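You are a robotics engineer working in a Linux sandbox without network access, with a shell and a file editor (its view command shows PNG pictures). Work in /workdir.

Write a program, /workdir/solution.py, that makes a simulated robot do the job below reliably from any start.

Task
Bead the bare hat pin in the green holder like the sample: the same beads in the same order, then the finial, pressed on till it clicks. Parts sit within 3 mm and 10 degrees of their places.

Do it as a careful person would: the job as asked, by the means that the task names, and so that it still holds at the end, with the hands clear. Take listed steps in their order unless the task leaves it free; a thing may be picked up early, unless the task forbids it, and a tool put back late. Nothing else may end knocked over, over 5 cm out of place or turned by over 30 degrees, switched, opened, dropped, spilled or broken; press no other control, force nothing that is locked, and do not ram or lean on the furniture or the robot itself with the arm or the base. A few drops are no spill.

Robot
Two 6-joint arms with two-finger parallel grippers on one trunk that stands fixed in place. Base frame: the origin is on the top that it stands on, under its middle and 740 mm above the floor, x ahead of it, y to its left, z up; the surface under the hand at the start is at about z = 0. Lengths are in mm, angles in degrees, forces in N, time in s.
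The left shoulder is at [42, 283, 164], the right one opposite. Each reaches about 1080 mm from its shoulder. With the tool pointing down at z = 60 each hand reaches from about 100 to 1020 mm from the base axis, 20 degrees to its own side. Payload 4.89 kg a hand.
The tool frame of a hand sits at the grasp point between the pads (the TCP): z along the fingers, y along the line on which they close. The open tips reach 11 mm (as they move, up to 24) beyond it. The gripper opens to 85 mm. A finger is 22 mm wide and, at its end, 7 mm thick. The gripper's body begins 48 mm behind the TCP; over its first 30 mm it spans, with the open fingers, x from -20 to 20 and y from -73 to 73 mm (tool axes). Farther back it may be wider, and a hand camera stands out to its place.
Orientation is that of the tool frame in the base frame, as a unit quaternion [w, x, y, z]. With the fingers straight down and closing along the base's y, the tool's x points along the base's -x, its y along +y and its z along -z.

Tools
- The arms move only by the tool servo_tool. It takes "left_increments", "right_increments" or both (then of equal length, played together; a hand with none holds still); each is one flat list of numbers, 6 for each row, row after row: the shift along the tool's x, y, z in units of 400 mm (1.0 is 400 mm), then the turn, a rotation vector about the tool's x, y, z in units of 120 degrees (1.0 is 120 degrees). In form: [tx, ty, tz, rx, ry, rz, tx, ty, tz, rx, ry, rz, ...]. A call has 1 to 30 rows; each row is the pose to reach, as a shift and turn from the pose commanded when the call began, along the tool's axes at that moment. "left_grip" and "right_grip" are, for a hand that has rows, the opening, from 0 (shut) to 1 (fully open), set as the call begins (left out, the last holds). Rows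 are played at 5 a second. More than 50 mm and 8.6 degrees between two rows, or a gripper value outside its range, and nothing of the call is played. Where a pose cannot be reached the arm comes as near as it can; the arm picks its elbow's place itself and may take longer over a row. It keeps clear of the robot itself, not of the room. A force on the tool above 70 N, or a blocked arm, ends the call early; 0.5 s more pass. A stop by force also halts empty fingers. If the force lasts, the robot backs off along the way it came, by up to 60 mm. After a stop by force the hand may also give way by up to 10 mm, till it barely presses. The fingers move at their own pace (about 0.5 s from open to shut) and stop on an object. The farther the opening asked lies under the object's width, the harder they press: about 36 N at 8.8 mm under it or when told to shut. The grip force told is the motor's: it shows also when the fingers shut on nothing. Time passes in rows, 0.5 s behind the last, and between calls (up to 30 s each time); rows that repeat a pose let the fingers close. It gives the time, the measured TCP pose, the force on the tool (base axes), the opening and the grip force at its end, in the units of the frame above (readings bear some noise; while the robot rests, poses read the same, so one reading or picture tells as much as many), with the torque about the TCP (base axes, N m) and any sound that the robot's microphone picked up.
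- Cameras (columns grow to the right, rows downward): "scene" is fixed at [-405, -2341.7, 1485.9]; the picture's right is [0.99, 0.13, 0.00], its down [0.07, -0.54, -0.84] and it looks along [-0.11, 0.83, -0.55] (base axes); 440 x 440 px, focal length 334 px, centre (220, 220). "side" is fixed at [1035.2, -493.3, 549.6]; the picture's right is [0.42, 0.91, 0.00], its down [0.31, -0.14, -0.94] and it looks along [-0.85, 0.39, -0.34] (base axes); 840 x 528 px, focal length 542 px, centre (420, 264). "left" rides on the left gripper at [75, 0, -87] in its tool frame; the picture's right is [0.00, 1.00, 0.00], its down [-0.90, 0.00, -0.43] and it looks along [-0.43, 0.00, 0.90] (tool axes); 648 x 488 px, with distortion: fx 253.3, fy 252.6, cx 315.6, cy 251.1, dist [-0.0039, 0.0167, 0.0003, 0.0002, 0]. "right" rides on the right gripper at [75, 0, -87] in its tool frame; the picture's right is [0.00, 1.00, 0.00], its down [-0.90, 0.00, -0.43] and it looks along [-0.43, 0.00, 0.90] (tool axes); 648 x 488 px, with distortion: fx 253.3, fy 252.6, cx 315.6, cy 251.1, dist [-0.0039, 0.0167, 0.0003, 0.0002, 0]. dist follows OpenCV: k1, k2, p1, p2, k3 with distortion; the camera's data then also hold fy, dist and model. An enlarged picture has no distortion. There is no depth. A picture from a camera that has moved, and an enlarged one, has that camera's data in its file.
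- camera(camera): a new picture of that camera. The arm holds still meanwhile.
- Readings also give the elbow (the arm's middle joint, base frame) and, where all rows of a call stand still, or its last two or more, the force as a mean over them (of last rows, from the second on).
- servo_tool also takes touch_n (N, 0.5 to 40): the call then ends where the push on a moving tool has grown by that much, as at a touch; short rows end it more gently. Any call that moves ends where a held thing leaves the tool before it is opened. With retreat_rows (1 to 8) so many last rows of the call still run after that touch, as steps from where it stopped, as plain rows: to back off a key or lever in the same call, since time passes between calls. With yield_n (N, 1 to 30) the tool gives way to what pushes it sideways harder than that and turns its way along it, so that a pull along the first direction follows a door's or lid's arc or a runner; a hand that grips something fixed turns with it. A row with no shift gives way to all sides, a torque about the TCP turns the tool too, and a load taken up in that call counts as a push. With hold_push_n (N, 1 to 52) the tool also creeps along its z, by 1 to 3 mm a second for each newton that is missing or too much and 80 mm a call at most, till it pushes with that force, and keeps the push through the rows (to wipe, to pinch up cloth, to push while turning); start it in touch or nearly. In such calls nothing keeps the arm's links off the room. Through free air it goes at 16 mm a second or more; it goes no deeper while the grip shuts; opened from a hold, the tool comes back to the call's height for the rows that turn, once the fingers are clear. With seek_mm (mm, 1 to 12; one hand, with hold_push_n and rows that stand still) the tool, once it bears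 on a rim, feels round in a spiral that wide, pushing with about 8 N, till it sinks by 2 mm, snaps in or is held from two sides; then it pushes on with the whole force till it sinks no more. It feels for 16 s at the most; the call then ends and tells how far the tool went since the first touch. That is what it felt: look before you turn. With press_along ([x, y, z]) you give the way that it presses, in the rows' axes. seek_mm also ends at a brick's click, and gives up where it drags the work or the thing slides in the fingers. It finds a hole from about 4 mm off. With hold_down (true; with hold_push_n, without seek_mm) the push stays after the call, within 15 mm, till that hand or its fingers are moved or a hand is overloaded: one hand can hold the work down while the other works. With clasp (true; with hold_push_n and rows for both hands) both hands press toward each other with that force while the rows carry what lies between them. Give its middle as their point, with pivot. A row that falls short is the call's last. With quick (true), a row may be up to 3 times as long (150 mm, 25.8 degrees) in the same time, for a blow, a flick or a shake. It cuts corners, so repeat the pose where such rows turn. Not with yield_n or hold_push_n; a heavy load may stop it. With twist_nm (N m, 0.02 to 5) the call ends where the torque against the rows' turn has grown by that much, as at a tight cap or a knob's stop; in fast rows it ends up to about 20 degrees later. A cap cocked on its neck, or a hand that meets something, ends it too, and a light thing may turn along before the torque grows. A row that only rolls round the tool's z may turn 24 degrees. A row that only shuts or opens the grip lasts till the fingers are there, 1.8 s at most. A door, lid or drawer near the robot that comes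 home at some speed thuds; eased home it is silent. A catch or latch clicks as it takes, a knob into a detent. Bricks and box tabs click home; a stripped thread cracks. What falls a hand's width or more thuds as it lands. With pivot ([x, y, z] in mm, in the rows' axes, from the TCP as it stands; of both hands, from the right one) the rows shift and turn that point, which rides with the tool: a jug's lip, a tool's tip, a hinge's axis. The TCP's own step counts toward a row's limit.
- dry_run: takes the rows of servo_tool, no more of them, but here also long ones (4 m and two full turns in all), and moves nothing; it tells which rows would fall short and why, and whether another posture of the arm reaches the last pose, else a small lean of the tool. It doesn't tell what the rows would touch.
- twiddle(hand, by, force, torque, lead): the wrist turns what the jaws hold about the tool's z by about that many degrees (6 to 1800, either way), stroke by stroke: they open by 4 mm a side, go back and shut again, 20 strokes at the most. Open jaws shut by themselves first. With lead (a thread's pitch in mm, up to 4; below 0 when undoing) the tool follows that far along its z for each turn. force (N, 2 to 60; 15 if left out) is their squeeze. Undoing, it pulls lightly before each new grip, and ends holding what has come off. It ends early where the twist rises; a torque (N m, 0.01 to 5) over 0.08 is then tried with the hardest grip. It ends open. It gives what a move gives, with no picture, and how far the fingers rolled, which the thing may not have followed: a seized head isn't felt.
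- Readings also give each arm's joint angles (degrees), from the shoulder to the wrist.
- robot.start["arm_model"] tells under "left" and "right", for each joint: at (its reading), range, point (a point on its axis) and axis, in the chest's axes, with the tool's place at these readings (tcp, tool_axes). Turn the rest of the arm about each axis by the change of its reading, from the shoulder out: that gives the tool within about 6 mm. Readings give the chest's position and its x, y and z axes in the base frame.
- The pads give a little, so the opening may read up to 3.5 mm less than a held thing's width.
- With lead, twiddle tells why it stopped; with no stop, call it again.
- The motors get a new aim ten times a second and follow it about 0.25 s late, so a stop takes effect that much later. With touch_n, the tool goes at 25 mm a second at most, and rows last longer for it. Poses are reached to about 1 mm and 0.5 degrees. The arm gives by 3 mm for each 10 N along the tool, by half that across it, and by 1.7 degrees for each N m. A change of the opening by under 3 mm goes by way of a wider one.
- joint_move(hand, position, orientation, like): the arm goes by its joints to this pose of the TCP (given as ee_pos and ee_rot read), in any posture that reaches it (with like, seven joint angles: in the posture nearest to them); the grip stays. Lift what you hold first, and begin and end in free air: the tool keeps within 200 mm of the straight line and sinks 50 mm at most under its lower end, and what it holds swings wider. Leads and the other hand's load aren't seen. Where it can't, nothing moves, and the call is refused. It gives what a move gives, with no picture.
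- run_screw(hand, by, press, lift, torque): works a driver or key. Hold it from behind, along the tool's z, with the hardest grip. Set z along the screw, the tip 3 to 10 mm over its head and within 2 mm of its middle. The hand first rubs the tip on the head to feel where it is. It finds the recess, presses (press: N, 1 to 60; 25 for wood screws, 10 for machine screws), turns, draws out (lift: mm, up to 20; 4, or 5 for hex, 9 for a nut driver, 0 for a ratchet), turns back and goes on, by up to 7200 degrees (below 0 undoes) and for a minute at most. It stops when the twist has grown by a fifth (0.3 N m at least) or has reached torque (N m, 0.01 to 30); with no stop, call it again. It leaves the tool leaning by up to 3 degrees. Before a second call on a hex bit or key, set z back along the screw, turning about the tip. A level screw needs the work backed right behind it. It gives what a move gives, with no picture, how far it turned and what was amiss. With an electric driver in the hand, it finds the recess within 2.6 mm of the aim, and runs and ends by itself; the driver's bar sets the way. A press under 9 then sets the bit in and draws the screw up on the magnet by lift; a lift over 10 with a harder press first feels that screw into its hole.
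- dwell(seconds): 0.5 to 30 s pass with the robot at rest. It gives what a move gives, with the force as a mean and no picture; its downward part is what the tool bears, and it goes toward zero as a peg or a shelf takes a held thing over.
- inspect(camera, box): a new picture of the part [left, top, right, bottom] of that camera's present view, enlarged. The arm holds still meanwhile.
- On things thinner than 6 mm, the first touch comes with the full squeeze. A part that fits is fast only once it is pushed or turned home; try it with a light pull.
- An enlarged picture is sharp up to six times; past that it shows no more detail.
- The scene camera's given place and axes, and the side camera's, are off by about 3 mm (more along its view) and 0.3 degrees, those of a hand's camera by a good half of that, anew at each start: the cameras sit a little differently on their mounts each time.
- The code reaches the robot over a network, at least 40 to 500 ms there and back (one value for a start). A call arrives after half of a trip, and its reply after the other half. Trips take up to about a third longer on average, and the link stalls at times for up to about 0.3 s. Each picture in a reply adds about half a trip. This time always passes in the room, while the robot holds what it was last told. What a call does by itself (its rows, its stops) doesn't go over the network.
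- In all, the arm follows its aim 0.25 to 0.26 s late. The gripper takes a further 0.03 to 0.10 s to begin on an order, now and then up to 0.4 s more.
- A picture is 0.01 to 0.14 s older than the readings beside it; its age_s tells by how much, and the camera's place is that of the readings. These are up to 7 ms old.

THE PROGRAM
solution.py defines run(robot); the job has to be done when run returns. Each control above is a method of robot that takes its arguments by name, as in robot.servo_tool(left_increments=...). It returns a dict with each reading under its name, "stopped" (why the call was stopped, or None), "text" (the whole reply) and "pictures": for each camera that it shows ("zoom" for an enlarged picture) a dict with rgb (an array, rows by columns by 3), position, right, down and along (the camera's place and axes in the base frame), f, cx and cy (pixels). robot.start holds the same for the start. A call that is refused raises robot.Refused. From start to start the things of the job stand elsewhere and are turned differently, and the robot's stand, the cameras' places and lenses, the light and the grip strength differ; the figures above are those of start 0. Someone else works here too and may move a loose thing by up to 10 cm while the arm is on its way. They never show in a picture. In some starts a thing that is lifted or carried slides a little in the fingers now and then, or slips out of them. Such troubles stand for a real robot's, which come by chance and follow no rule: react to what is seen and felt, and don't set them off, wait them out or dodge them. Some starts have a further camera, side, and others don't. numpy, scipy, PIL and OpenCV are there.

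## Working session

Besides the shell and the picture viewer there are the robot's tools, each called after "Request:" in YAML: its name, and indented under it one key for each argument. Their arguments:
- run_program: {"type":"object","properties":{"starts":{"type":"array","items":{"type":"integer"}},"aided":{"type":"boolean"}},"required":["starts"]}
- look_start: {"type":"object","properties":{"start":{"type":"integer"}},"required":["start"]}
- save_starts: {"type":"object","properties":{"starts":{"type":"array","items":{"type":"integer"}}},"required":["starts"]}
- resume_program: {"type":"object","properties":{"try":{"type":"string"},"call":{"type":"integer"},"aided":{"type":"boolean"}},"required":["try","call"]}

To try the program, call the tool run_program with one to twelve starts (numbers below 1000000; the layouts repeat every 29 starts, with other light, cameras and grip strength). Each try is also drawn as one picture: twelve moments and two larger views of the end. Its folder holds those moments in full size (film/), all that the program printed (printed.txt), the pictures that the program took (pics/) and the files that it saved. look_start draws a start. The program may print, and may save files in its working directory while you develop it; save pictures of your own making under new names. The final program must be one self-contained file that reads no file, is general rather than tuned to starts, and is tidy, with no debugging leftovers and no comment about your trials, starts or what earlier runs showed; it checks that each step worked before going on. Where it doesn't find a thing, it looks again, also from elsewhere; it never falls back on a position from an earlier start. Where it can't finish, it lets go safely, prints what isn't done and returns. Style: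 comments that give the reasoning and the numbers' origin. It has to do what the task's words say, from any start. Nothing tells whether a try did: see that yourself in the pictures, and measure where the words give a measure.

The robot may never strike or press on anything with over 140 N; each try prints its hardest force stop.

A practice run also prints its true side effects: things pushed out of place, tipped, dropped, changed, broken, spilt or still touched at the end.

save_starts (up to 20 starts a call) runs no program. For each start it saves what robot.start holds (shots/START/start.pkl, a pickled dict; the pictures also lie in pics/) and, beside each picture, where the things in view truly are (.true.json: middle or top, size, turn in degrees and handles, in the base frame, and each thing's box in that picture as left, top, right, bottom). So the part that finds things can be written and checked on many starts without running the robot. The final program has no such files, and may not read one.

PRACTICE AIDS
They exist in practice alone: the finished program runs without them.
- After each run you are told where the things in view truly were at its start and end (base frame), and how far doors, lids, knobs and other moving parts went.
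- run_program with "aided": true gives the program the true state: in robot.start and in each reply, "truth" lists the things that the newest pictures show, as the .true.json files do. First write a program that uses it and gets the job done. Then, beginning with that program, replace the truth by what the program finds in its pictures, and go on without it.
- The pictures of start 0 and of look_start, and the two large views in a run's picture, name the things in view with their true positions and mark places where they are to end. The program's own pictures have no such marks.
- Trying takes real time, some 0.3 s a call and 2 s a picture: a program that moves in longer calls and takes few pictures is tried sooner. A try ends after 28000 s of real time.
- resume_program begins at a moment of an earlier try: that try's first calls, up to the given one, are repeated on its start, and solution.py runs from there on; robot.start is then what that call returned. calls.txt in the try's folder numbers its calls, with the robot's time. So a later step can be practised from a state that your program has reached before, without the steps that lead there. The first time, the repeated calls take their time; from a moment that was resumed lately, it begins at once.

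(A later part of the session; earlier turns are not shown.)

```bash
cd /workdir; sed -n 700,1100p solution.py
```

```text
    """A patch about a thing of this radius, at scale pixels per mm, and its weighed edge maps so
    arranged that [bin, row, column] gives all shifts about a pixel, out to span mm."""
    half = math.ceil(scale * span) + 1
    patch = aimed(view, guess, radius + span + 3, scale)
    maps = np.pad(weigh(blurred(edge_maps(patch.rgb), 0.8)), ((0, 0), (half, half), (half, half)), 'edge')
    return patch, np.lib.stride_tricks.sliding_window_view(maps, (2 * half + 1,) * 2, (1, 2))


def shift_search(radius, guess, views, span, scale, weigh):
    """The offsets of all places within span of a guess and, for each view, its shift window and
    the shift that each place makes in it."""
    steps = np.arange(-span, span + 0.1, 1.7 / scale)
    offsets = np.stack(np.meshgrid(steps, steps, steps), -1).reshape(-1, 3)
    offsets = offsets[np.linalg.norm(offsets, axis=1) <= span]
    windows = []
    for view in views:
        patch, shifts = shift_window(view, guess, radius, span, scale, weigh)
        moved = patch.project(guess + offsets) - patch.middle
        column, row = np.round(moved + shifts.shape[-1] // 2).astype(int).T
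        windows.append((patch, shifts, row, column))
    return offsets, windows


def shift_sums(shifts, pixels, normals, weights):
    """The weighted sum of the edge maps under a model's pieces, for each shift of the model."""
    column, row = np.round(pixels).astype(int).T
    return np.einsum('i,ijk', weights.astype(np.float32), shifts[normal_bin(normals), row, column])


# ---------------------------------------------------------------------------------------------
# The parts, and their poses in pictures
# ---------------------------------------------------------------------------------------------

def tinted(rgb, colour):
    """1 where a pixel has the colour, else 0. A colour is a list of shades, and each of those
    gives the least and the most of hue (degrees), saturation and value."""
    flat = np.asarray(rgb, np.float32).reshape(1, -1, 3) / 255
    h, s, v = np.moveaxis(cv2.cvtColor(flat, cv2.COLOR_RGB2HSV).reshape(np.shape(rgb)), -1, 0)
    return np.any([((h - h0) % 360 <= h1 - h0) & (s >= s0) & (s <= s1) & (v >= v0) & (v <= v1)
                   for (h0, h1), (s0, s1), (v0, v1) in colour], 0).astype(np.float32)


class Kind:
    """A kind of part: its colour and its (radius, height) profile, with the hole along z.
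    On a part with flats, x is the normal of one of them."""

    def __init__(self, name, colour, profile, flats=0):
        self.name, self.colour, self.flats = name, colour, flats
        self.bead = profile[0][1] == 0           # a bead's ends are alike: only its upper half is given
        if self.bead:
            profile = [(r, -z) for r, z in profile[:0:-1]] + profile[1 if flats else 0:]
        self.profile = np.array(profile, float)
        r, z = self.profile.T
        sides = flats or 24
        self.height, self.radius = np.ptp(z), np.hypot(r, z).max()
        self.width = 2 * r.max() * (math.cos(math.pi / flats) if flats else 1)
        self.ball = self.radius < self.width / 2 + 0.5      # it turns any way between the pads
        self.waist = 0.0 if self.bead else z[r.argmax()]
        ring = heading((np.arange(sides) + 0.5) * 360 / sides)
        self.corners = np.vstack([a * ring + b * UP for a, b in profile])
        self.planes = np.unique(ConvexHull(self.corners).equations.round(3), axis=0)
        rims = rim_edges(2.2, z[0]) + rim_edges(2.2, z[-1]) if self.bead else rim_edges(1.8, z[0])
        self.shape = Shape(turned_edges(profile, sides, 1.5 if flats else 2.5, 180 / sides) + rims)
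        self.rough_attitudes = self.attitudes(45.0)

    def attitudes(self, step):
        """The ways that it can lie, about step degrees apart, upright first."""
        axes = [UP] + [heading(azimuth, tilt) for tilt in np.arange(step, 91 if self.bead else 121, step)
                       for azimuth in np.arange(0, 359, step / math.sin(math.radians(tilt)))]
        period = 360 / self.flats if self.flats else 1.0
        spins = np.linspace(0, period, math.ceil(period / min(step, 22.5)), endpoint=False)
        return np.concatenate([upright_to(axis) @ turn(UP, spins) for axis in axes])


# Profiles and colours were measured in close pictures of the parts; the ranges leave about 10
# degrees of hue to spare. The bench's wood has the hue of gold and orange, but is paler; gold
# that mirrors a lamp is pale too, but yellower. The finial mirrors whatever it stands on.
ANY_HUE, LIT = (0, 360), (0.08, 1)
WHEEL = [(9.0, 0), (9.0, 3.55), (7.3, 5)]
BARREL = [(8.45, 0), (8.2, 3.5), (7.35, 7), (5.85, 10)]
ROUND = [(10.05, 0), (9.7, 2.8), (8.65, 5.3), (6.85, 7.4), (4.85, 9)]
CUBE = [(11.3, 0), (11.3, 6.9), (10.0, 8)]
FACETED = [(11.0, 0), (11.0, 4), (6.75, 7)]
BEADS = [Kind('gold wheel bead', [((22, 56), (0.64, 1), LIT), ((42, 80), (0.15, 1), (0.5, 1))], WHEEL, 12),
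         Kind('teal barrel bead', [((162, 195), (0.52, 1), LIT)], BARREL),
         Kind('white round bead', [(ANY_HUE, (0, 0.3), (0.3, 1))], ROUND),
         Kind('pink cube bead', [((302, 347), (0.3, 0.9), LIT)], CUBE, 4),
         Kind('purple faceted bead', [((250, 290), (0.45, 1), LIT)], FACETED, 6),
         Kind('red round bead', [((348, 367), (0.55, 1), LIT)], ROUND),
         Kind('orange barrel bead', [((15, 42), (0.66, 1), (0.42, 1))], BARREL),
         Kind('blue cube bead', [((210, 236), (0.55, 1), LIT)], CUBE, 4)]
FINIAL = Kind('finial', [(ANY_HUE, (0, 0.66), (0, 1))],
              [(6, -13), (8.3, -10.2), (8.5, -5), (8.0, 0), (5.9, 5), (3.35, 9.5), (1.1, 13)])


class Part:
    """A part at a pose. Till it has been measured from close by, it counts as a ball."""

    def __init__(self, kind, centre, R, measured=False):
        self.kind, self.centre, self.R, self.measured, self.score = kind, centre, R, measured, 1.0
        self.low, self.high = centre - kind.radius - 1, centre + kind.radius + 1

    def repeats(self, other):
        """Whether both stand for one thing; two parts lie 16 mm apart at the least."""
        return other.kind is self.kind and apart(other.centre, self.centre) < 11

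    def distance(self, points):
        ball = apart(points, self.centre) - self.kind.radius
        if not self.measured:
            return ball - 1
        planes = self.kind.planes
        return np.maximum(ball, ((points - self.centre) @ self.R @ planes[:, :3].T + planes[:, 3]).max(-1))

    def edge_shares(self, view, reach):
        """How much of its edges the picture bears out (0 to 1), how much of its hole's rim (0 if
        that is hidden or seen edge on), and the length of edge (mm) that speaks for the pose."""
        k, lengths, support = edge_support(self.kind.shape, self.centre, self.R, view, reach)
        rim = self.kind.shape.rim[k]
        return (lengths @ support / lengths.sum(), support[rim].mean() if lengths[rim].sum() > 10 else 0.0,
                (lengths * (1 + rim)) @ (support - 0.25))

    def colour_share(self, view):
        """How much of its middle has the colour of its kind."""
        return colour_share(self.kind, view, self.centre, 5.0)


def colour_share(kind, view, point, radius):
    across = upright_to(unit(view.position - point))
    spots = np.vstack([radius * r * heading(np.arange(0, 360, 20)) for r in (0.4, 0.7, 1.0)]) @ across.T
    return tinted(sample_at(view.rgb, view.project(point + spots)), kind.colour).mean()


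def try_poses(kind, guess, attitudes, views, span):
    """Each attitude at its best place within span of the guess, best first. Each piece of edge
    pays 0.25 to begin with, so that a pose gains nothing by merely having more edges."""
    offsets, windows = shift_search(kind.radius, guess, views, span, 2.5, lambda maps: maps - 0.25)
    tried = []
    for R in attitudes:
        scores = -0.05 * np.linalg.norm(offsets, axis=1)     # of equals, the nearest
        for patch, shifts, row, column in windows:
            k, pixels, normals, lengths = kind.shape.seen(guess, R, patch)
            weights = lengths * (1 + kind.shape.rim[k])      # the hole tells most about the attitude
            scores = scores + shift_sums(shifts, pixels, normals, weights)[row, column]
        scores[guess[2] + offsets[:, 2] + (kind.corners @ R[2]).min() < -2.5] = -999     # sunk in the table
        tried.append((scores.max(), Part(kind, guess + offsets[scores.argmax()], R)))
    return [part for _, part in sorted(tried, key=lambda t: -t[0])]


def locate(kind, guess, views, span=8.0):
    """The part within span of the guess that fits close pictures from several sides best, with
    its shares of edges, rim and colour. The best upright pose and the best others are refined."""
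    tried = try_poses(kind, guess, kind.attitudes(15.0), views, span)
    starts = [next(part for part in tried if part.R[2, 2] > 0.999)]
    for part in tried:
        if len(starts) < 5 and all(angle(part.R[:, 2], other.R[:, 2]) > 20 for other in starts):
            starts.append(part)
    patches, fits = [aimed(view, guess, kind.radius + span + 4, 6.0) for view in views], []
    for start in starts:
        def seen_by(x):     # from one posture to the next, the camera's told place is good to 0.3 mm
            return [patch.remounted(np.r_[shift, 0]) for patch, shift in zip(patches, x[6:].reshape(-1, 2))]

        def scene(x):
            return [(kind.shape, *moved_pose(start.centre, start.R, x), patch) for patch in seen_by(x)]

        x = refine(scene, [2, 2, 2, 10, 10, 10] + [0.3, 0.3] * len(views), (1.3, 1.0, 0.7, 0.5, 0.35))
        part = Part(kind, *moved_pose(start.centre, start.R, x), measured=True)
        edges, rims, lengths = np.transpose([part.edge_shares(patch, 0.3) for patch in seen_by(x)])
        fits.append((lengths.sum(), part, edges.mean(), rims.max()))
    _, part, edges, rim = max(fits, key=lambda fit: fit[0])
    return part, edges, rim, np.mean([part.colour_share(patch) for patch in patches])


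def in_fingers(expected, closing, view):
    """The held part as one picture shows it, and its share of edges. It can have slid between the
    pads and rolled about the line on which they close, and a ball can sit cocked as well. Its
    size tells how far off it is."""
    kind, hole = expected.kind, expected.R[:, 2]
    axes = np.stack([unit(np.cross(closing, hole)), closing, hole], 1)
    spins = np.arange(0, 30, 10.0) if kind.flats > 6 else np.zeros(1)      # the pads square up bigger flats
    attitudes = np.concatenate([turn(closing, roll) @ turn(axes[:, 0], cock) @ expected.R @ turn(UP, spins)
                                for roll in (0, -10, 10, -20, 20, -30, 30, -45, 45, -60, 60)
                                for cock in ((0, -12, 12, -24, 24) if kind.ball else (0,))])
    patch, fits = aimed(view, expected.centre, kind.radius + 13, 10.0), []
    for start in [expected] + try_poses(kind, expected.centre, attitudes, [view], 9.0)[:2]:
        def pose(x):
            return moved_pose(start.centre, start.R, np.r_[axes @ x[:3], axes @ x[3:]])

        x = refine(lambda x: [(kind.shape, *pose(x), patch)], (3, 1, 3, 6 if kind.ball else 2, 10, 8),
                   (1.3, 1.0, 0.7, 0.5, 0.3, 0.2))
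        part = Part(kind, *pose(x), measured=True)
        edges, _, length = part.edge_shares(patch, 0.2)
        fits.append((length, part, edges))
    return max(fits, key=lambda fit: fit[0])[1:]


# Heights on a pin in its stand, measured in pictures: the stopper's top, on which the beads
# rest, the tip, and the lower end of a finial that has snapped on.
STOPPER, TIP, FINIAL_SEAT = 89.5, 187.0, 179.0


def shares_on_pin(kind, view, base):
    """For a bead that rests on this point of an upright pin: how much of its flank has its colour
    and, if that is enough to go on, how much of its edges the picture bears out."""
    centre, toward = base + kind.height / 2 * UP, unit((view.position - base) * [1, 1, 0])
    flank = [centre + 0.47 * kind.width * toward + z * kind.height * UP for z in (-0.15, 0.15)]
    colour = np.mean([colour_share(kind, view, point, 2.5) for point in flank])
    if colour < 0.3:
        return colour, 0.0
    spins = turn(UP, np.arange(0, 360 / (kind.flats or 360), 7.5))
    return colour, try_poses(kind, centre, spins, [view], 2.5)[0].edge_shares(view, 0.6)[0]


def bead_on_pin(view, base):
    """The kind of bead that rests on this point of an upright pin, and its score; None where no
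    kind gets a third of the score of a bead in good light."""
    fitting = [kind for kind in BEADS if base[2] + kind.height < FINIAL_SEAT + 2]
    scores = {kind: np.prod(shares_on_pin(kind, view, base)) for kind in fitting}
    best = max(fitting, key=scores.get, default=None)
    return (best, scores[best]) if best and scores[best] > 0.2 else (None, 0.0)


def beads_on_pin(view, place):
    """The beads on a pin that stands near this place, from the bottom up, and their mean score.
    Seen from above, a pin that stands nearer seems to sit lower, and its gilt stopper then passes
    for a bead. So read it at several distances, and keep what fits best."""
    readings = []
    for nearer in (0, -3, 3, -6, 6):
        xy = place[:2] + nearer * unit(view.position[:2] - place[:2])
        beads, scores, z = [], [], STOPPER
        while (found := bead_on_pin(view, np.r_[xy, z]))[0]:
            beads.append(found[0])
            scores.append(found[1])
            z += found[0].height
        readings.append((sum(scores), beads))
    total, beads = max(readings, key=lambda reading: reading[0])
    return beads, total / max(len(beads), 1)


def shows_on_pin(kind, view, base):
    """Whether such a part rests on this point of the pin. It then shows 0.65 to 0.9 of its edges;
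    what lies below it, like the gilt stopper under a gold bead, accounts for 0.55 at most."""
    if kind.bead:
        share = shares_on_pin(kind, view, base)[1]
    else:
        best = try_poses(kind, base + kind.height / 2 * UP, [np.eye(3)], [view], 4.0)[0]
        share = best.edge_shares(view, 0.6)[0]
    return share > 0.6


# The last 7 mm of the 3 mm pin. Its cone ends in a flat 1.2 mm wide.
PIN_END = Shape([piece for piece in turned_edges([(1.48, -7), (1.48, -2.3), (0.6, 0)], 16, 0.8)
                 if piece[2] > -6.99])


def find_tip(view, guess, span):
    """Where a picture shows the pin's tip (at the guess's distance), and its share of edges."""
    patch, shifts = shift_window(view, guess, 6.0, span, 6.0, np.sqrt)
    _, pixels, normals, lengths = PIN_END.seen(guess, np.eye(3), patch)
    # The shaft's sides fit anywhere along it. The flat end catches the light, and so settles that.
    grey = np.log(patch.rgb.mean(2) + 20)
    glint = (cv2.GaussianBlur(grey, (0, 0), 2.2) - cv2.GaussianBlur(grey, (0, 0), 6.0)).clip(-0.15, 0.15)
    rim = (len(glint) - shifts.shape[-1]) // 2
    outline = shift_sums(shifts, pixels, normals, lengths / lengths.sum())
    scores = np.float32(outline + glint[rim:-rim, rim:-rim])
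    peaks = np.argwhere(scores == cv2.dilate(scores, np.ones((7, 7))))
    fits = []
    for row, column in sorted(peaks, key=lambda peak: -scores[tuple(peak)])[:12]:     # lettering scores too
        start = view.position + patch.ray((column + rim, row + rim)) * apart(guess, view.position)
        close = aimed(view, start, 10, 10.0)
        across = close.axes[:, :2]
        x = refine(lambda x: [(PIN_END, start + across @ x, np.eye(3), close)], (1, 1), (0.4, 0.3, 0.2))
        tip = start + across @ x
        _, lengths, support = edge_support(PIN_END, tip, np.eye(3), close, 0.25)
        share = lengths @ support / lengths.sum()
        fits.append((share + sample_at(glint, patch.project(tip)[None])[0], tip, share))
    return max(fits, key=lambda fit: fit[0])[1:]


def fit_sights(sights, tip):
    """The camera's mount error and the tip's shift that explain (view, pixel) sightings of the
    tip, and how many of those agree within 0.6 mm. The ones that fit worst are left out."""
    spread = np.array([2, 2, 2, 0.2, 0.2, 0.2, 4, 4, 1.0])      # the first six from the robot's data

    def misses(x, some):
        return np.array([(view.remounted(x[:6]).project(tip + x[6:]) - pixel) / view.scale(tip)
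                         for view, pixel in some]).reshape(-1, 2)

    def fit(some):
        return least_squares(lambda x: np.r_[misses(x, some).ravel() / 0.25, x / spread], np.zeros(9)), some

    best, sights = fit(sights)
    while sights and np.linalg.norm(misses(best.x, sights), axis=1).max() > 0.6:
        without_one = (fit(sights[:k] + sights[k + 1:]) for k in range(len(sights)))
        best, sights = min(without_one, key=lambda fitted: fitted[0].cost)
    return best.x, len(sights)


# ---------------------------------------------------------------------------------------------
# The bench: what stands on it, and finding that in pictures from above
# ---------------------------------------------------------------------------------------------

# The workplace is the bench between and ahead of the arms. What lies beyond it is not looked at
# and is kept clear of: trays beside the arms, tall displays farther out and ahead, and a tiered
# stand behind the left elbow. The sizes are from pictures of the room, and allow for the robot
# standing up to 30 mm off and 8 degrees askew.
WORKPLACE = Box((290, -15, 0), 0, (720, 900, 100))
BEYOND = ([Box((150, y, 22), 0, (700, 800, 45)) for y in (-868, 868)]
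          + [Box((700, y, 165), 0, (700, 800, 330)) for y in (-900, 900)]
          + [Box((1040, 0, 165), 0, (600, 1200, 330))]
          + [Drum(905 * heading(azimuth), radius, height) for azimuth in (98, 106, 114)
             for radius, height in ((160, 410), (70, 530))])
# Till the workplace has been seen, it counts as filled to the height of the sample's card.
UNSEEN = [Box((450, 0, 120), 0, (560, 440, 240)), Box((550, 0, 120), 0, (460, 1000, 240))]
PITCH = 2.0     # of a grid of places on the bench
GRID = np.stack(np.mgrid[-80:700:PITCH, -500:460:PITCH, 0:1], -1)[:, :, 0]

# The holder's green plate, a grey bead board and the sample's wooden foot: size, colour, and the
# least score for find_slabs, which is half of what such a thing gets in poor light.
PLATE = ((90, 60, 8), [((110, 205), (0.09, 0.7), LIT)], 0.21)
BOARD = ((170, 120, 10), [(ANY_HUE, (0, 0.2), (0.25, 1))], 0.32)
FOOT = ((110, 60, 40), [((31, 58), (0.16, 0.68), (0.3, 1))], 0.12)
CARD = ((80, 3, 190), (0, 24, 115))     # behind the sample: its size, and its middle from the foot's


def fit_slab(slab, views):
    """A box on the table, moved and turned onto its edges in the pictures."""
    shape = Shape(box_edges(2 * slab.half, np.zeros(3), 4.0))
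    near = [view for view in views if view.inside(view.project(slab.centre), -30)]

    def scene(x):
        return [(shape, slab.centre + [x[0], x[1], 0], turn(UP, slab.yaw + x[2]), view) for view in near]

    x = refine(scene, (4, 4, 3), (6, 4, 3, 2)) if near else np.zeros(3)
    return Box(slab.centre + [x[0], x[1], 0], slab.yaw + x[2], 2 * slab.half)


def find_slabs(views, size, colour, least):
    """The boxes of this size and colour that stand on the table, the surest first. Laid on the
    plane of their tops, all pictures agree about their rims."""
    edges, inside, seen = 0, 0, 0.2
    for view in views:
        pixels = view.project(GRID + size[2] * UP)
        flat = sample_at(cv2.GaussianBlur(view.rgb, (0, 0), 1), pixels)
        here = view.inside(pixels, 4).astype(np.float32)
        edges = edges + edge_maps(flat) ** 2 * here
        inside, seen = inside + tinted(flat, colour) * here, seen + here
    edges, inside = blurred(edges / seen, 1.0), inside / seen
    reach = math.ceil(math.hypot(*size[:2]) / 2 / PITCH) + 1
    about = PITCH * np.stack(np.mgrid[-reach:reach + 1, -reach:reach + 1], -1)
    yaws, scores = np.arange(0.0, 180, 4), []
    for yaw in yaws:
        axes = turn(UP, yaw)[:2, :2]
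        beyond = np.abs(about @ axes) - np.divide(size[:2], 2)
        rims = (np.abs(beyond) <= PITCH / 2) & (beyond[..., ::-1] < 0)
        layers = [(edges[normal_bin(axes[::-1, k])], rims[..., k]) for k in (0, 1)]
        layers.append((inside, beyond.max(-1) < 0))
        ends, sides, filled = (np.maximum(cv2.filter2D(layer, -1, (mask / mask.sum()).astype(np.float32)), 0)
                               for layer, mask in layers)
        scores.append(np.sqrt(ends * sides) * filled)
    best, best_yaw, found = np.max(scores, 0), yaws[np.argmax(scores, 0)], []
    while best.max() > least:
        k = np.unravel_index(best.argmax(), best.shape)
        found.append(fit_slab(Box(GRID[k] + size[2] / 2 * UP, best_yaw[k], size), views))
        best[found[-1].distance(GRID) < size[1] / 2 - 10] = 0
    return [slab for slab in found if WORKPLACE.distance(slab.centre * [1, 1, 0]) < 0]


def with_card(foot, view):
    """The sample's foot as a picture of it and its card shows it, turned so that its y points
    back to the card. None if there is no card: a wooden tray's corner looks much like the foot."""
    boxes = (FOOT[0], (0, 0, 0)), CARD
    shapes = [Shape(box_edges(np.array(size), np.array(at), 4.0)) for size, at in boxes]
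    fits = []
    # The card hides one long rim of the foot, so that the first guess may be 10 mm off.
    for yaw, dx, dy in itertools.product((foot.yaw, foot.yaw + 180), (0, -9, 9), (0, -9, 9)):
        def pose(x):
            return foot.centre + foot.R @ [dx + x[0], dy + x[1], 0], turn(UP, yaw + x[2])

        x = refine(lambda x: [(shape, *pose(x), view) for shape in shapes], (5, 5, 3), (8, 6, 4, 3, 2))
        shares = [lengths @ support / lengths.sum()
                  for _, lengths, support in (edge_support(shape, *pose(x), view, 1.5) for shape in shapes)]
        fits.append((shares, Box(pose(x)[0], yaw + x[2], FOOT[0])))
    shares, foot = max(fits, key=lambda fit: sum(fit[0]))
    return foot if shares[1] > 0.62 else None       # the card shows 0.8 of its edges, other things up to 0.5


class Room:
    """What is known of the bench. The sizes of its things were measured in pictures."""

    def __init__(self, arms):
        self.bases = [arm.foot for arm in arms]
        self.plate = self.foot = self.tip = None
        self.boards, self.parts, self.stack = [], [], []

    def on_pin(self, z):
        return np.r_[self.tip[:2], z + self.tip[2] - TIP]

    def stack_top(self):
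        return STOPPER + sum(kind.height for kind in self.stack)

    def pin(self):
```

```bash
cd /workdir; sed -n 1100,1500p solution.py
```

```text
    def pin(self):
        """The holder's post, and the pin with what is on it."""
        tops = STOPPER + np.cumsum([kind.height for kind in self.stack])
        return ([Drum(self.tip, 10, 81), Drum(self.tip, 7, STOPPER), Drum(self.tip, 1.5, self.tip[2])]
                + [Drum(self.tip, kind.profile[:, 0].max(), self.on_pin(z)[2] + (0 if kind.bead else 2))
                   for kind, z in zip(self.stack, tops)])

    def sample(self):
        """Its foot, its pin and its card, the last with 2 mm to spare."""
        foot, (size, at) = self.foot, CARD
        return [foot, Drum(foot.centre, 12, 206), Box(foot.centre + foot.R @ at, foot.yaw, np.add(size, 4))]

    def tall(self):
        return MAST + self.bases + self.pin() + self.sample()

    def bolts(self, height=15):
        return [Drum(self.plate.centre + self.plate.R @ [x, 0, 0], 7.5, height) for x in (-32, 32)]

    def solids(self):
        if self.tip is None:
            return MAST + BEYOND + UNSEEN
        solids = MAST + BEYOND + self.pin() + self.sample() + [self.plate] + self.bolts()
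        for board in self.boards:   # five pegs stand on it; allow for them either way round
            pegs = itertools.product((-56, -28, 0, 28, 56), (-30, 30), [0])
            solids += [board] + [Drum(board.centre + board.R @ peg, 2, 17) for peg in pegs]
        return solids + self.parts

    def ground(self, point):
        """The height of what a part at this place rests on."""
        return max([0.0] + [slab.high[2] for slab in [self.plate] + self.boards
                            if slab.distance(np.r_[point[:2], 1]) < 0])

    def part_at(self, point):
        return next((part for part in self.parts if apart(part.centre, point) < 15), None)

    def clear(self, point):
        """Forget the part at this point, and guesses that lie too near it to be parts of their own."""
        self.parts = [part for part in self.parts
                      if apart(part.centre, point) >= (9 if part.measured else 15)]

    def put(self, part):
        """Note a part, in place of what was taken to be there."""
        self.clear(part.centre)
        self.parts.append(part)


def ring_fit(kind, guess, views, taken):
    """The part near the guess whose outline is most nearly closed in pictures from afar, and how
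    closed: the geometric mean of its edges, by which a board's sharp corner loses to a faint ring."""
    offsets, windows = shift_search(kind.radius, guess, views, 8.0, 1.5, lambda maps: np.log(maps + 0.02))
    best, barred = (-np.inf, None), -99.0 * (clearance((guess + offsets)[:, None], 0, taken) <= 3)
    for R in kind.rough_attitudes:
        scores = barred
        for patch, shifts, row, column in windows:
            _, pixels, normals, lengths = kind.shape.seen(guess, R, patch, creases=False)
            weights = lengths / lengths.sum() / len(views)
            scores = scores + shift_sums(shifts, pixels, normals, weights)[row, column]
        scores[guess[2] + offsets[:, 2] + (kind.corners @ R[2]).min() < -2.5] = -99     # sunk in the table
        if scores.max() > best[0]:
            best = (scores.max(), Part(kind, guess + offsets[scores.argmax()], R))
    return math.exp(best[0]), best[1]


def spot(kind, views, room, taken):
    """Likely places of such parts in pictures from afar, as (score, part), best first."""
    guesses = []
    for view in views:
        if view.blobs is None:      # where edges of all directions gather, unlike along grain or a rim
            view.blobs = np.exp(np.log(blurred(edge_maps(view.rgb), 6.0) + 0.01).mean(0))
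        chance = view.blobs * cv2.GaussianBlur(tinted(view.rgb, kind.colour), (0, 0), 4) ** 2
        for row, column in np.argwhere((chance == cv2.dilate(chance, np.ones((13, 13)))) & (chance > 0.015)):
            point = view.at_height((column, row), 19.0)       # the ray meets a part on a board first
            point = point if room.ground(point) else view.at_height((column, row), 9.0)
            if WORKPLACE.distance(point) < 0:
                guesses.append((chance[row, column], point, view))
    tall = room.tall()
    taken = tall + room.bolts(40) + taken
    found, tried = [], []
    for _, point, view in sorted(guesses, key=lambda guess: -guess[0]):
        if len(tried) == (80 if kind is FINIAL else 20):        # no colour narrows down the finial's places
            break
        if any(apart(point, other) < 7 for other in tried) or clearance(point[None, None], 0, taken)[0] < 2:
            continue
        free = in_sight([v.position for v in views], point, tall)
        near = [v for v, ok in zip(views, free) if ok and (v is view or v.inside(v.project(point), 16))]
        if view in near:
            tried.append(point)
            # A bead's colour vouches for it even right beside something; the finial has none.
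            score, part = ring_fit(kind, point, near[:4], taken if kind.bead else [])
            if clearance(part.centre[None, None], 0, taken)[0] > 3:
                found.append((score * np.mean([part.colour_share(v) for v in near]), part))
    found.sort(key=lambda claim: -claim[0])
    return [(score, part) for k, (score, part) in enumerate(found)
            if all(apart(part.centre, better.centre) > 12 for _, better in found[:k])]


# ---------------------------------------------------------------------------------------------
# Choosing how to hold a part, and how to bring it over the pin
# ---------------------------------------------------------------------------------------------

APPROACH = 45.0     # the hand comes in straight over this much, along its fingers
LIFT = 8.0          # and first lifts a part by this much: a peg is 6 mm long

Grasp = collections.namedtuple('Grasp', 'cost p R opening width')


class Load:
    """A part in the fingers: its middle (with a covariance) and its attitude in the tool frame."""

    def __init__(self, kind, middle, attitude, grasp):
        self.kind, self.middle, self.attitude, self.grasp = kind, middle, attitude, grasp
        self.doubt = np.diag([0.3, 0.2, 0.3]) ** 2      # as good as the last look before the grip

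    def correct(self, rows, miss, spreads):
        step, self.doubt = weigh_in(self.doubt, rows, miss, spreads)
        self.middle = self.middle + step

    def hole(self):
        """The way along its hole that is to point up on the pin; a bead can go on either way."""
        axis = self.attitude[:, 2]
        return -axis if self.kind.bead and axis @ [0.5, 0, -0.87] < 0 else axis


def grasp_options(part, to_thread):
    """Poses of the hand about a part, as arrays in the order of Grasp's fields. To be threaded,
    it must be held across its hole."""
    kind, axis = part.kind, part.R[:, 2]
    sides = []

    def offer(lines, width, cost=0.0):
        """Lines on which the fingers may close; one steeper than 40 degrees has a finger in the bench."""
        sides.extend((y, width, cost) for y in lines if abs(y[2]) < 0.65)

    def around(first, count):
        return turn(axis, np.arange(count) * 360 / count) @ first

    if kind.flats:
        offer(around(part.R[:, 0], kind.flats), kind.width)
    if kind.flats == 6 and abs(axis[2]) < 0.7:       # lying on a flat, it has only its corners free
        offer(around(part.R[:, 1], 6), 2 * kind.profile[:, 0].max(), 1.5)
    if kind.flats in (0, 12):       # twelve flats are nearly round
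        level = part.R[:, 0] if axis[2] > 0.99 else unit(np.cross(UP, axis))
        offer(around(level, 24), kind.width, 0.8 if kind.flats else 0.0)
    if kind.bead and not to_thread:
        offer([axis, -axis], kind.height)
    if kind.ball and not to_thread:
        offer(heading(np.arange(0.0, 360, 15)), kind.width, 0.3)
    if not sides:
        return None
    # The pads are 22 wide. A leaning hand, or one beside something, grips near their corner.
    k, lean, off_middle, depth, spare = (grid.ravel() for grid in np.meshgrid(
        range(len(sides)), (0.0, -15, 15, -30, 30, -42, 42, -52, 52, -62, 62),
        (0.0, -3, 3, -5.5, 5.5, -7.5, 7.5, -8.7, 8.7), (2.0, 2.8, 3.7, 4.7, 5.7, 6.7, 7.7), (10.0, 4.0)))
    y, width, cost = (np.array(column)[k] for column in zip(*sides))
    R = Rotation.from_rotvec(np.radians(lean)[:, None] * y)
    z = R.apply(unit(y[:, 2:] * y - UP))
    R = np.stack([np.cross(y, z), y, z], -1)
    reach = np.array([fingertip(side[1]) for side in sides])[k] - depth
    p = part.centre + kind.waist * axis - off_middle[:, None] * R[..., 0] - reach[:, None] * z
    # Best is a part 7 mm inside the pads' edges, a level, upright hand, and 5 mm to spare a side.
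    inset = np.minimum(depth, 11 - np.abs(off_middle))
    cost = (cost + 0.12 * np.maximum(7 - inset, 0) ** 1.5 + 0.02 * np.abs(off_middle) + 0.008 * np.abs(lean)
            + 2 * np.abs(y[:, 2]) + 0.7 * (spare < 5))
    if not kind.flats:      # a round part touches each pad at one point, which must be well on it
        cost[inset < 2.7] = np.inf
    if to_thread and not kind.bead:     # a pad's corner beyond its foot would meet the top bead
        rise = R[..., 0] @ axis
        corner = kind.waist - off_middle * rise - 11 * np.abs(rise) + depth * (z @ axis)
        cost[corner < 1 - kind.height / 2] = np.inf
    if to_thread:
        # Over the pin, the hand leans by the angle between the hole and its fingers. The camera
        # should then be on top, where it looks along the hole rather than across it.
        over = np.degrees(np.arctan2(R[..., 0] @ axis, -z @ axis))
        over = (over + 60) % 180 - 60 if kind.bead else over
        cost = cost + 0.005 * np.abs(over - 10) + 0.02 * np.maximum(-over, 0)
        cost[(over <= -46) | (over >= 96)] = np.inf
    return cost, p, R, width + spare, width


def plan_grasps(arm, part, solids, to_thread):
    """Grasps in which the arm touches nothing else on its way in and out, best first."""
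    options = grasp_options(part, to_thread)
    if options is None:
        return
    cost, p, R, opening, width = options
    floor = max(part.centre[2] + (part.kind.corners @ part.R[2]).min(), 0.0)
    close = [solid for solid in solids if solid.distance(part.centre) < 70]
    beside = [solid for solid in close if solid.high[2] > floor + 2]
    # The fingertips alone rule out most. They keep 1 mm from all things, and more where they can.
    for wide, shut in set(zip(opening, width)):
        balls = np.vstack([hand_balls(w)[hand_balls(w)[:, 2] > 8] for w in (wide, shut)])
        k = np.flatnonzero((opening == wide) & (width == shut) & np.isfinite(cost))
        low = (p[k, 2:] + R[k, 2] @ balls[:, :3].T - balls[:, 3]).min(1) < floor + 1.0
        cost[k[low]], k = np.inf, k[~low]
        centres = p[k, None] + balls[:, :3] @ R[k].transpose(0, 2, 1)
        gap = clearance(centres, balls[:, 3], beside, 6.0)
        cost[k] = np.where(gap < 1.0, np.inf, cost[k] + 0.03 * (6 - gap) ** 2)
    q = arm.chain.inverse(p, R)
    cost += 0.002 * np.nan_to_num(np.abs(q - arm.q).max(1), nan=np.inf, posinf=np.inf)
    order = np.argsort(cost)[:np.isfinite(cost).sum()]
    # Per heading of the hand a few will do, as the rest of the arm cares little for the others.
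    tries = collections.Counter()
    way = [(0, 0), (5, 0), (12, 0), (25, 0), (APPROACH, 0), (0, LIFT), (20, LIFT), (APPROACH, LIFT)]
    for k in order:
        tries[R[k].tobytes()] += 1
        if tries[R[k].tobytes()] > 4:
            continue
        places = [p[k] - back * R[k][:, 2] + up * UP for back, up in way]
        if arm.pose_gaps(places, R[k], opening[k], solids).min() > 0.7:
            yield Grasp(cost[k], p[k], R[k], opening[k], width[k])


def plan_threading(arm, room, load, solids, yaws=np.arange(-180.0, 180, 15)):
    """Orientations of the tool that set its load's hole upright over the pin, best first, each
    with the lowest height to which it can bring the load's middle."""
    kind, middle = load.kind, load.middle
    level = upright_to(TOOL_DOWN @ load.hole()).T @ TOOL_DOWN
    seat = (room.stack_top() + 1.0 if kind.bead else FINIAL_SEAT - 0.5) + kind.height / 2
    heights = np.r_[np.arange(TIP + kind.height / 2 + 24, seat, -4.0), seat]
    plans = []
    for R in turn(UP, yaws) @ level:
        places = [room.on_pin(z) - R @ middle for z in heights]
        shut, opened = (arm.pose_gaps(places, R, kind.width + spare, solids) for spare in (0, 10))
        reached = np.cumprod((shut > 0.3) & (opened > 1.5)).astype(bool)
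        lowest = heights[reached][-1] if reached.any() else np.inf
        # A bead that is 10 mm down the pin slides the rest of the way by itself.
        if lowest <= (max(seat, TIP - 10 + kind.height / 2) if kind.bead else seat):
            q = arm.chain.inverse(places[0], R)[0]
            room_above = arm.pose_gaps(places[0] + 20 * UP, R, kind.width + 10, solids)[0]
            # Against it count a bead's fall, want of room, a long way, and a wrist near its stop.
            cost = (0.03 * (lowest - seat) + 0.1 * max(25 - room_above, 0)
                    + 0.004 * np.abs(q - arm.q).max() + 0.01 * max(abs(q[5]) - 130, 0))
            plans.append((cost, R, lowest))
    return [plan[1:] for plan in sorted(plans, key=lambda plan: plan[0])]


def standoff(arm, room, load, R, solids):
    """The nearest place of the tool over the pin from which the camera sees its tip beside the
    held part, between or ahead of the fingers."""
    kind, middle, ahead = load.kind, load.middle, unit(np.cross(R[:, 1], UP))
    steps = itertools.product((10, 16, 22, 28, 35), (0, -8, 8, -16, 16, -24, 24))
    for up, aside in sorted(steps, key=lambda step: step[0] + abs(step[1])):
        centre = room.tip + (kind.height / 2 + up) * UP + aside * ahead
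        p = centre - R @ middle
        eye = arm.camera_at(p, R).position
        hidden = np.linalg.norm(np.cross(centre - eye, unit(room.tip - eye))) < kind.radius + 3
        if not hidden and arm.pose_gaps(p, R, kind.width, solids)[0] > 5:
            return p
    return None


# ---------------------------------------------------------------------------------------------
# The job
# ---------------------------------------------------------------------------------------------

# The idle arm stands folded up and faces back, which turns its shoulder away from the workplace.
PARKED = np.array([-160.0, 0, 35, 35, 90, 0])


class Job:
    def __init__(self, robot):
        self.arms = [Arm(robot, 'right'), Arm(robot, 'left')]
        self.room = Room(self.arms)
        self.order = None       # the sample's beads, from the bottom up
        self.leads = []         # parts that pictures from afar suggest, each with its score
        self.rejected = []      # leads that a closer look did not bear out
        self.load = None
        self.failed = []        # grasps that did not work

    # -- Moving and looking ---------------------------------------------------------------------

    def other(self, arm):
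        return self.arms[arm is self.arms[0]]

    def solids(self, arm=None):
        """What the working arm has to keep clear of, or another arm once it is the working one."""
        other = self.other(arm or self.arm)
        return self.room.solids() + other.solids(PARKED if other is self.arm else other.q)

    def travel(self, p, R):
        ball = np.r_[self.load.middle, self.load.kind.radius] if self.load else None
        return self.arm.travel(p, R, self.solids(), ball)

    def park(self):
        (p,), (R,) = self.arm.chain.forward(PARKED)
        if apart(self.arm.p, p) > 5 and not self.travel(p, R):
            raise Trouble(f'the {self.arm.side} arm has no free way to stand back')

    def use(self, arm):
        """Make this the working arm."""
        if arm is not self.arm:
            self.park()
            self.arm = arm
            self.room.tip = self.room.tip if arm.tip is None else arm.tip
        if arm.tip is None and self.room.tip is not None:      # its camera is yet to be set up
            self.overview()
            self.calibrate()

    def viewpoints(self, arm, point, directions, distances, hiders):
        """Poses of an arm that show a point from one of these directions, the handiest first."""
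        grid = list(itertools.product(np.reshape(directions, (-1, 3)), distances))
        eyes = point + np.array([direction * distance for direction, distance in grid])
        eyes = eyes[in_sight(eyes, point, hiders + self.other(arm).solids(PARKED))]
        R = np.concatenate([tool_axes(np.arange(-180.0, 180, 20), lean) for lean in (-25.0, 0.0, 20.0, 40.0)])
        d = np.einsum('ei,rij->erj', point - eyes, R @ CAMERA_AXES)
        # In the upper middle of the picture, which the fingers leave free.
        right, down, along = np.moveaxis(d, -1, 0)
        e, r = np.nonzero((np.abs(right) < 0.45 * along) & (down > -0.6 * along) & (down < 0))
        p, R = eyes[e] - R[r] @ CAMERA_AT, R[r]
        q = arm.chain.inverse(p, R)
        cost = np.abs(q - arm.q).max(1) + 0.5 * apart(eyes[e], point)
        order, solids = np.argsort(cost)[:np.isfinite(cost).sum()], self.solids(arm)
        for first in range(0, len(order), 100):
            k = order[first:first + 100]
            yield from ((p[i], R[i]) for i in k[arm.gaps(q[k], arm.width, solids) > 20])

    def view(self, point, radius, directions, distances, hiders=None):
        """A picture of what lies about a point, from one of these directions; None if there is none."""
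        hiders = self.room.tall() if hiders is None else hiders
        poses = self.viewpoints(self.arm, point, directions, distances, hiders)
        for p, R in itertools.islice(poses, 0, 12, 3):      # poses next in rank are much alike
            if self.travel(p, R):
                return self.arm.look(point, radius)
        return None

    # -- Getting to know the bench --------------------------------------------------------------

    def overview(self, shift=0.0):
        """Eight pictures of the workplace, from four stations well above the sample's card."""
        views, R = [], tool_axes(0.0)
        mirror = 1 if self.arm.side == 'right' else -1
        for x, y, ahead, across in ((450, -190, 0, (-320, 30)), (165, -190, -20, (-320, 30)),
                                    (165, 70, -20, (220, -180)), (450, 70, 0, (220, -180))):
            eye = np.array([x + shift, mirror * y + shift, 440.0])
            if self.travel(eye - R @ CAMERA_AT, R):
                views += [self.arm.look(np.array([x + ahead, mirror * v, 0.0]), 200) for v in across]
        if not views:
            raise Trouble(f'the {self.arm.side} arm cannot get above the bench')
        self.arm.balance(views)
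        return views

    def find_sample(self, views):
        """The sample's foot, once a further picture from high up shows the card on it."""
        for foot in find_slabs(views, *FOOT)[:3]:
            for side in (90, 270):
                directions = heading(foot.yaw + side + np.array([0.0, -25, 25]), 25)
                view = self.view(foot.centre + 100 * UP, 140, directions, (380, 440), [])
                sample = view and with_card(foot, view)
                if sample:
                    return sample, view
        return None, None

    def survey(self):
        """Find the holder, the sample, the boards and the loose parts."""
        room, views = self.room, []
        for arm, shift in itertools.product(self.arms, (0.0, 60.0)):
            self.arm = self.other(arm)
            self.use(arm)
            views = self.overview(shift) + (views if shift else [])
            plates = find_slabs(views, *PLATE)
            room.foot, view = self.find_sample(views) if plates else (None, None)
            if room.foot:
                break
        else:
            raise Trouble('the green holder and the sample were not both found')
        room.plate, room.boards = plates[0], find_slabs(views, *BOARD)
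        room.tip = np.r_[room.plate.centre[:2], TIP]
        self.calibrate()
        views = [view.remounted(self.arm.mount) for view in views + [view]]
        room.plate, *room.boards = (fit_slab(slab, views) for slab in [room.plate] + room.boards)
        room.foot = with_card(room.foot, views[-1]) or room.foot
        self.take_stock(views[:-1], BEADS + [FINIAL])

    def calibrate(self):
        """A camera sits up to 4 mm from where the robot says, and a hole has 0.7 mm to spare. So
        look at the pin's tip from all sides, and solve for both the tip and the camera's seat."""
        arm, room, sights = self.arm, self.room, []
        # Yaw and lean of the hand, the tip's place in the picture (as tangents) and its distance.
        stations = ((100, 0, 0, 0, 165), (50, 35, 0, -0.6, 130), (20, 10, 0, -0.1, 300),
                    (0, 0, 0, 0, 165), (-30, 0, 0.55, -0.2, 150), (-70, 10, -0.55, -0.3, 150),
                    (-110, 0, 0, 0, 165), (-150, 20, 0, -0.3, 165))
        for extra in (0, 25):
            for yaw, lean, right, down, distance in stations:
                R = tool_axes(yaw + extra + np.array([0.0, -15, 15, -30, 30, -50, 50]), float(lean))
                p = room.tip - R @ (CAMERA_AT + CAMERA_AXES @ unit([right, down, 1]) * (distance + extra))
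                free = arm.pose_gaps(p, R, arm.width, self.solids()) > 18
                free &= in_sight(p + R @ CAMERA_AT, room.tip, room.sample())
                if free.any() and self.travel(p[free][0], R[free][0]):
                    view = arm.look(room.tip, 20)
                    seen, share = find_tip(view, room.tip, 10.0)
                    if share > 0.55:        # seen clearly, the tip shows 0.9 of its edges
                        sights.append((view, view.project(seen)))
            x, agreeing = fit_sights(sights, room.tip)
            if agreeing >= 6:       # twelve figures for nine unknowns
                arm.mount, arm.tip = x[:6], room.tip + x[6:]
                room.tip = arm.tip
                return
        raise Trouble(f"the {arm.side} camera could not make out the pin's tip")

    def take_stock(self, views, kinds):
```

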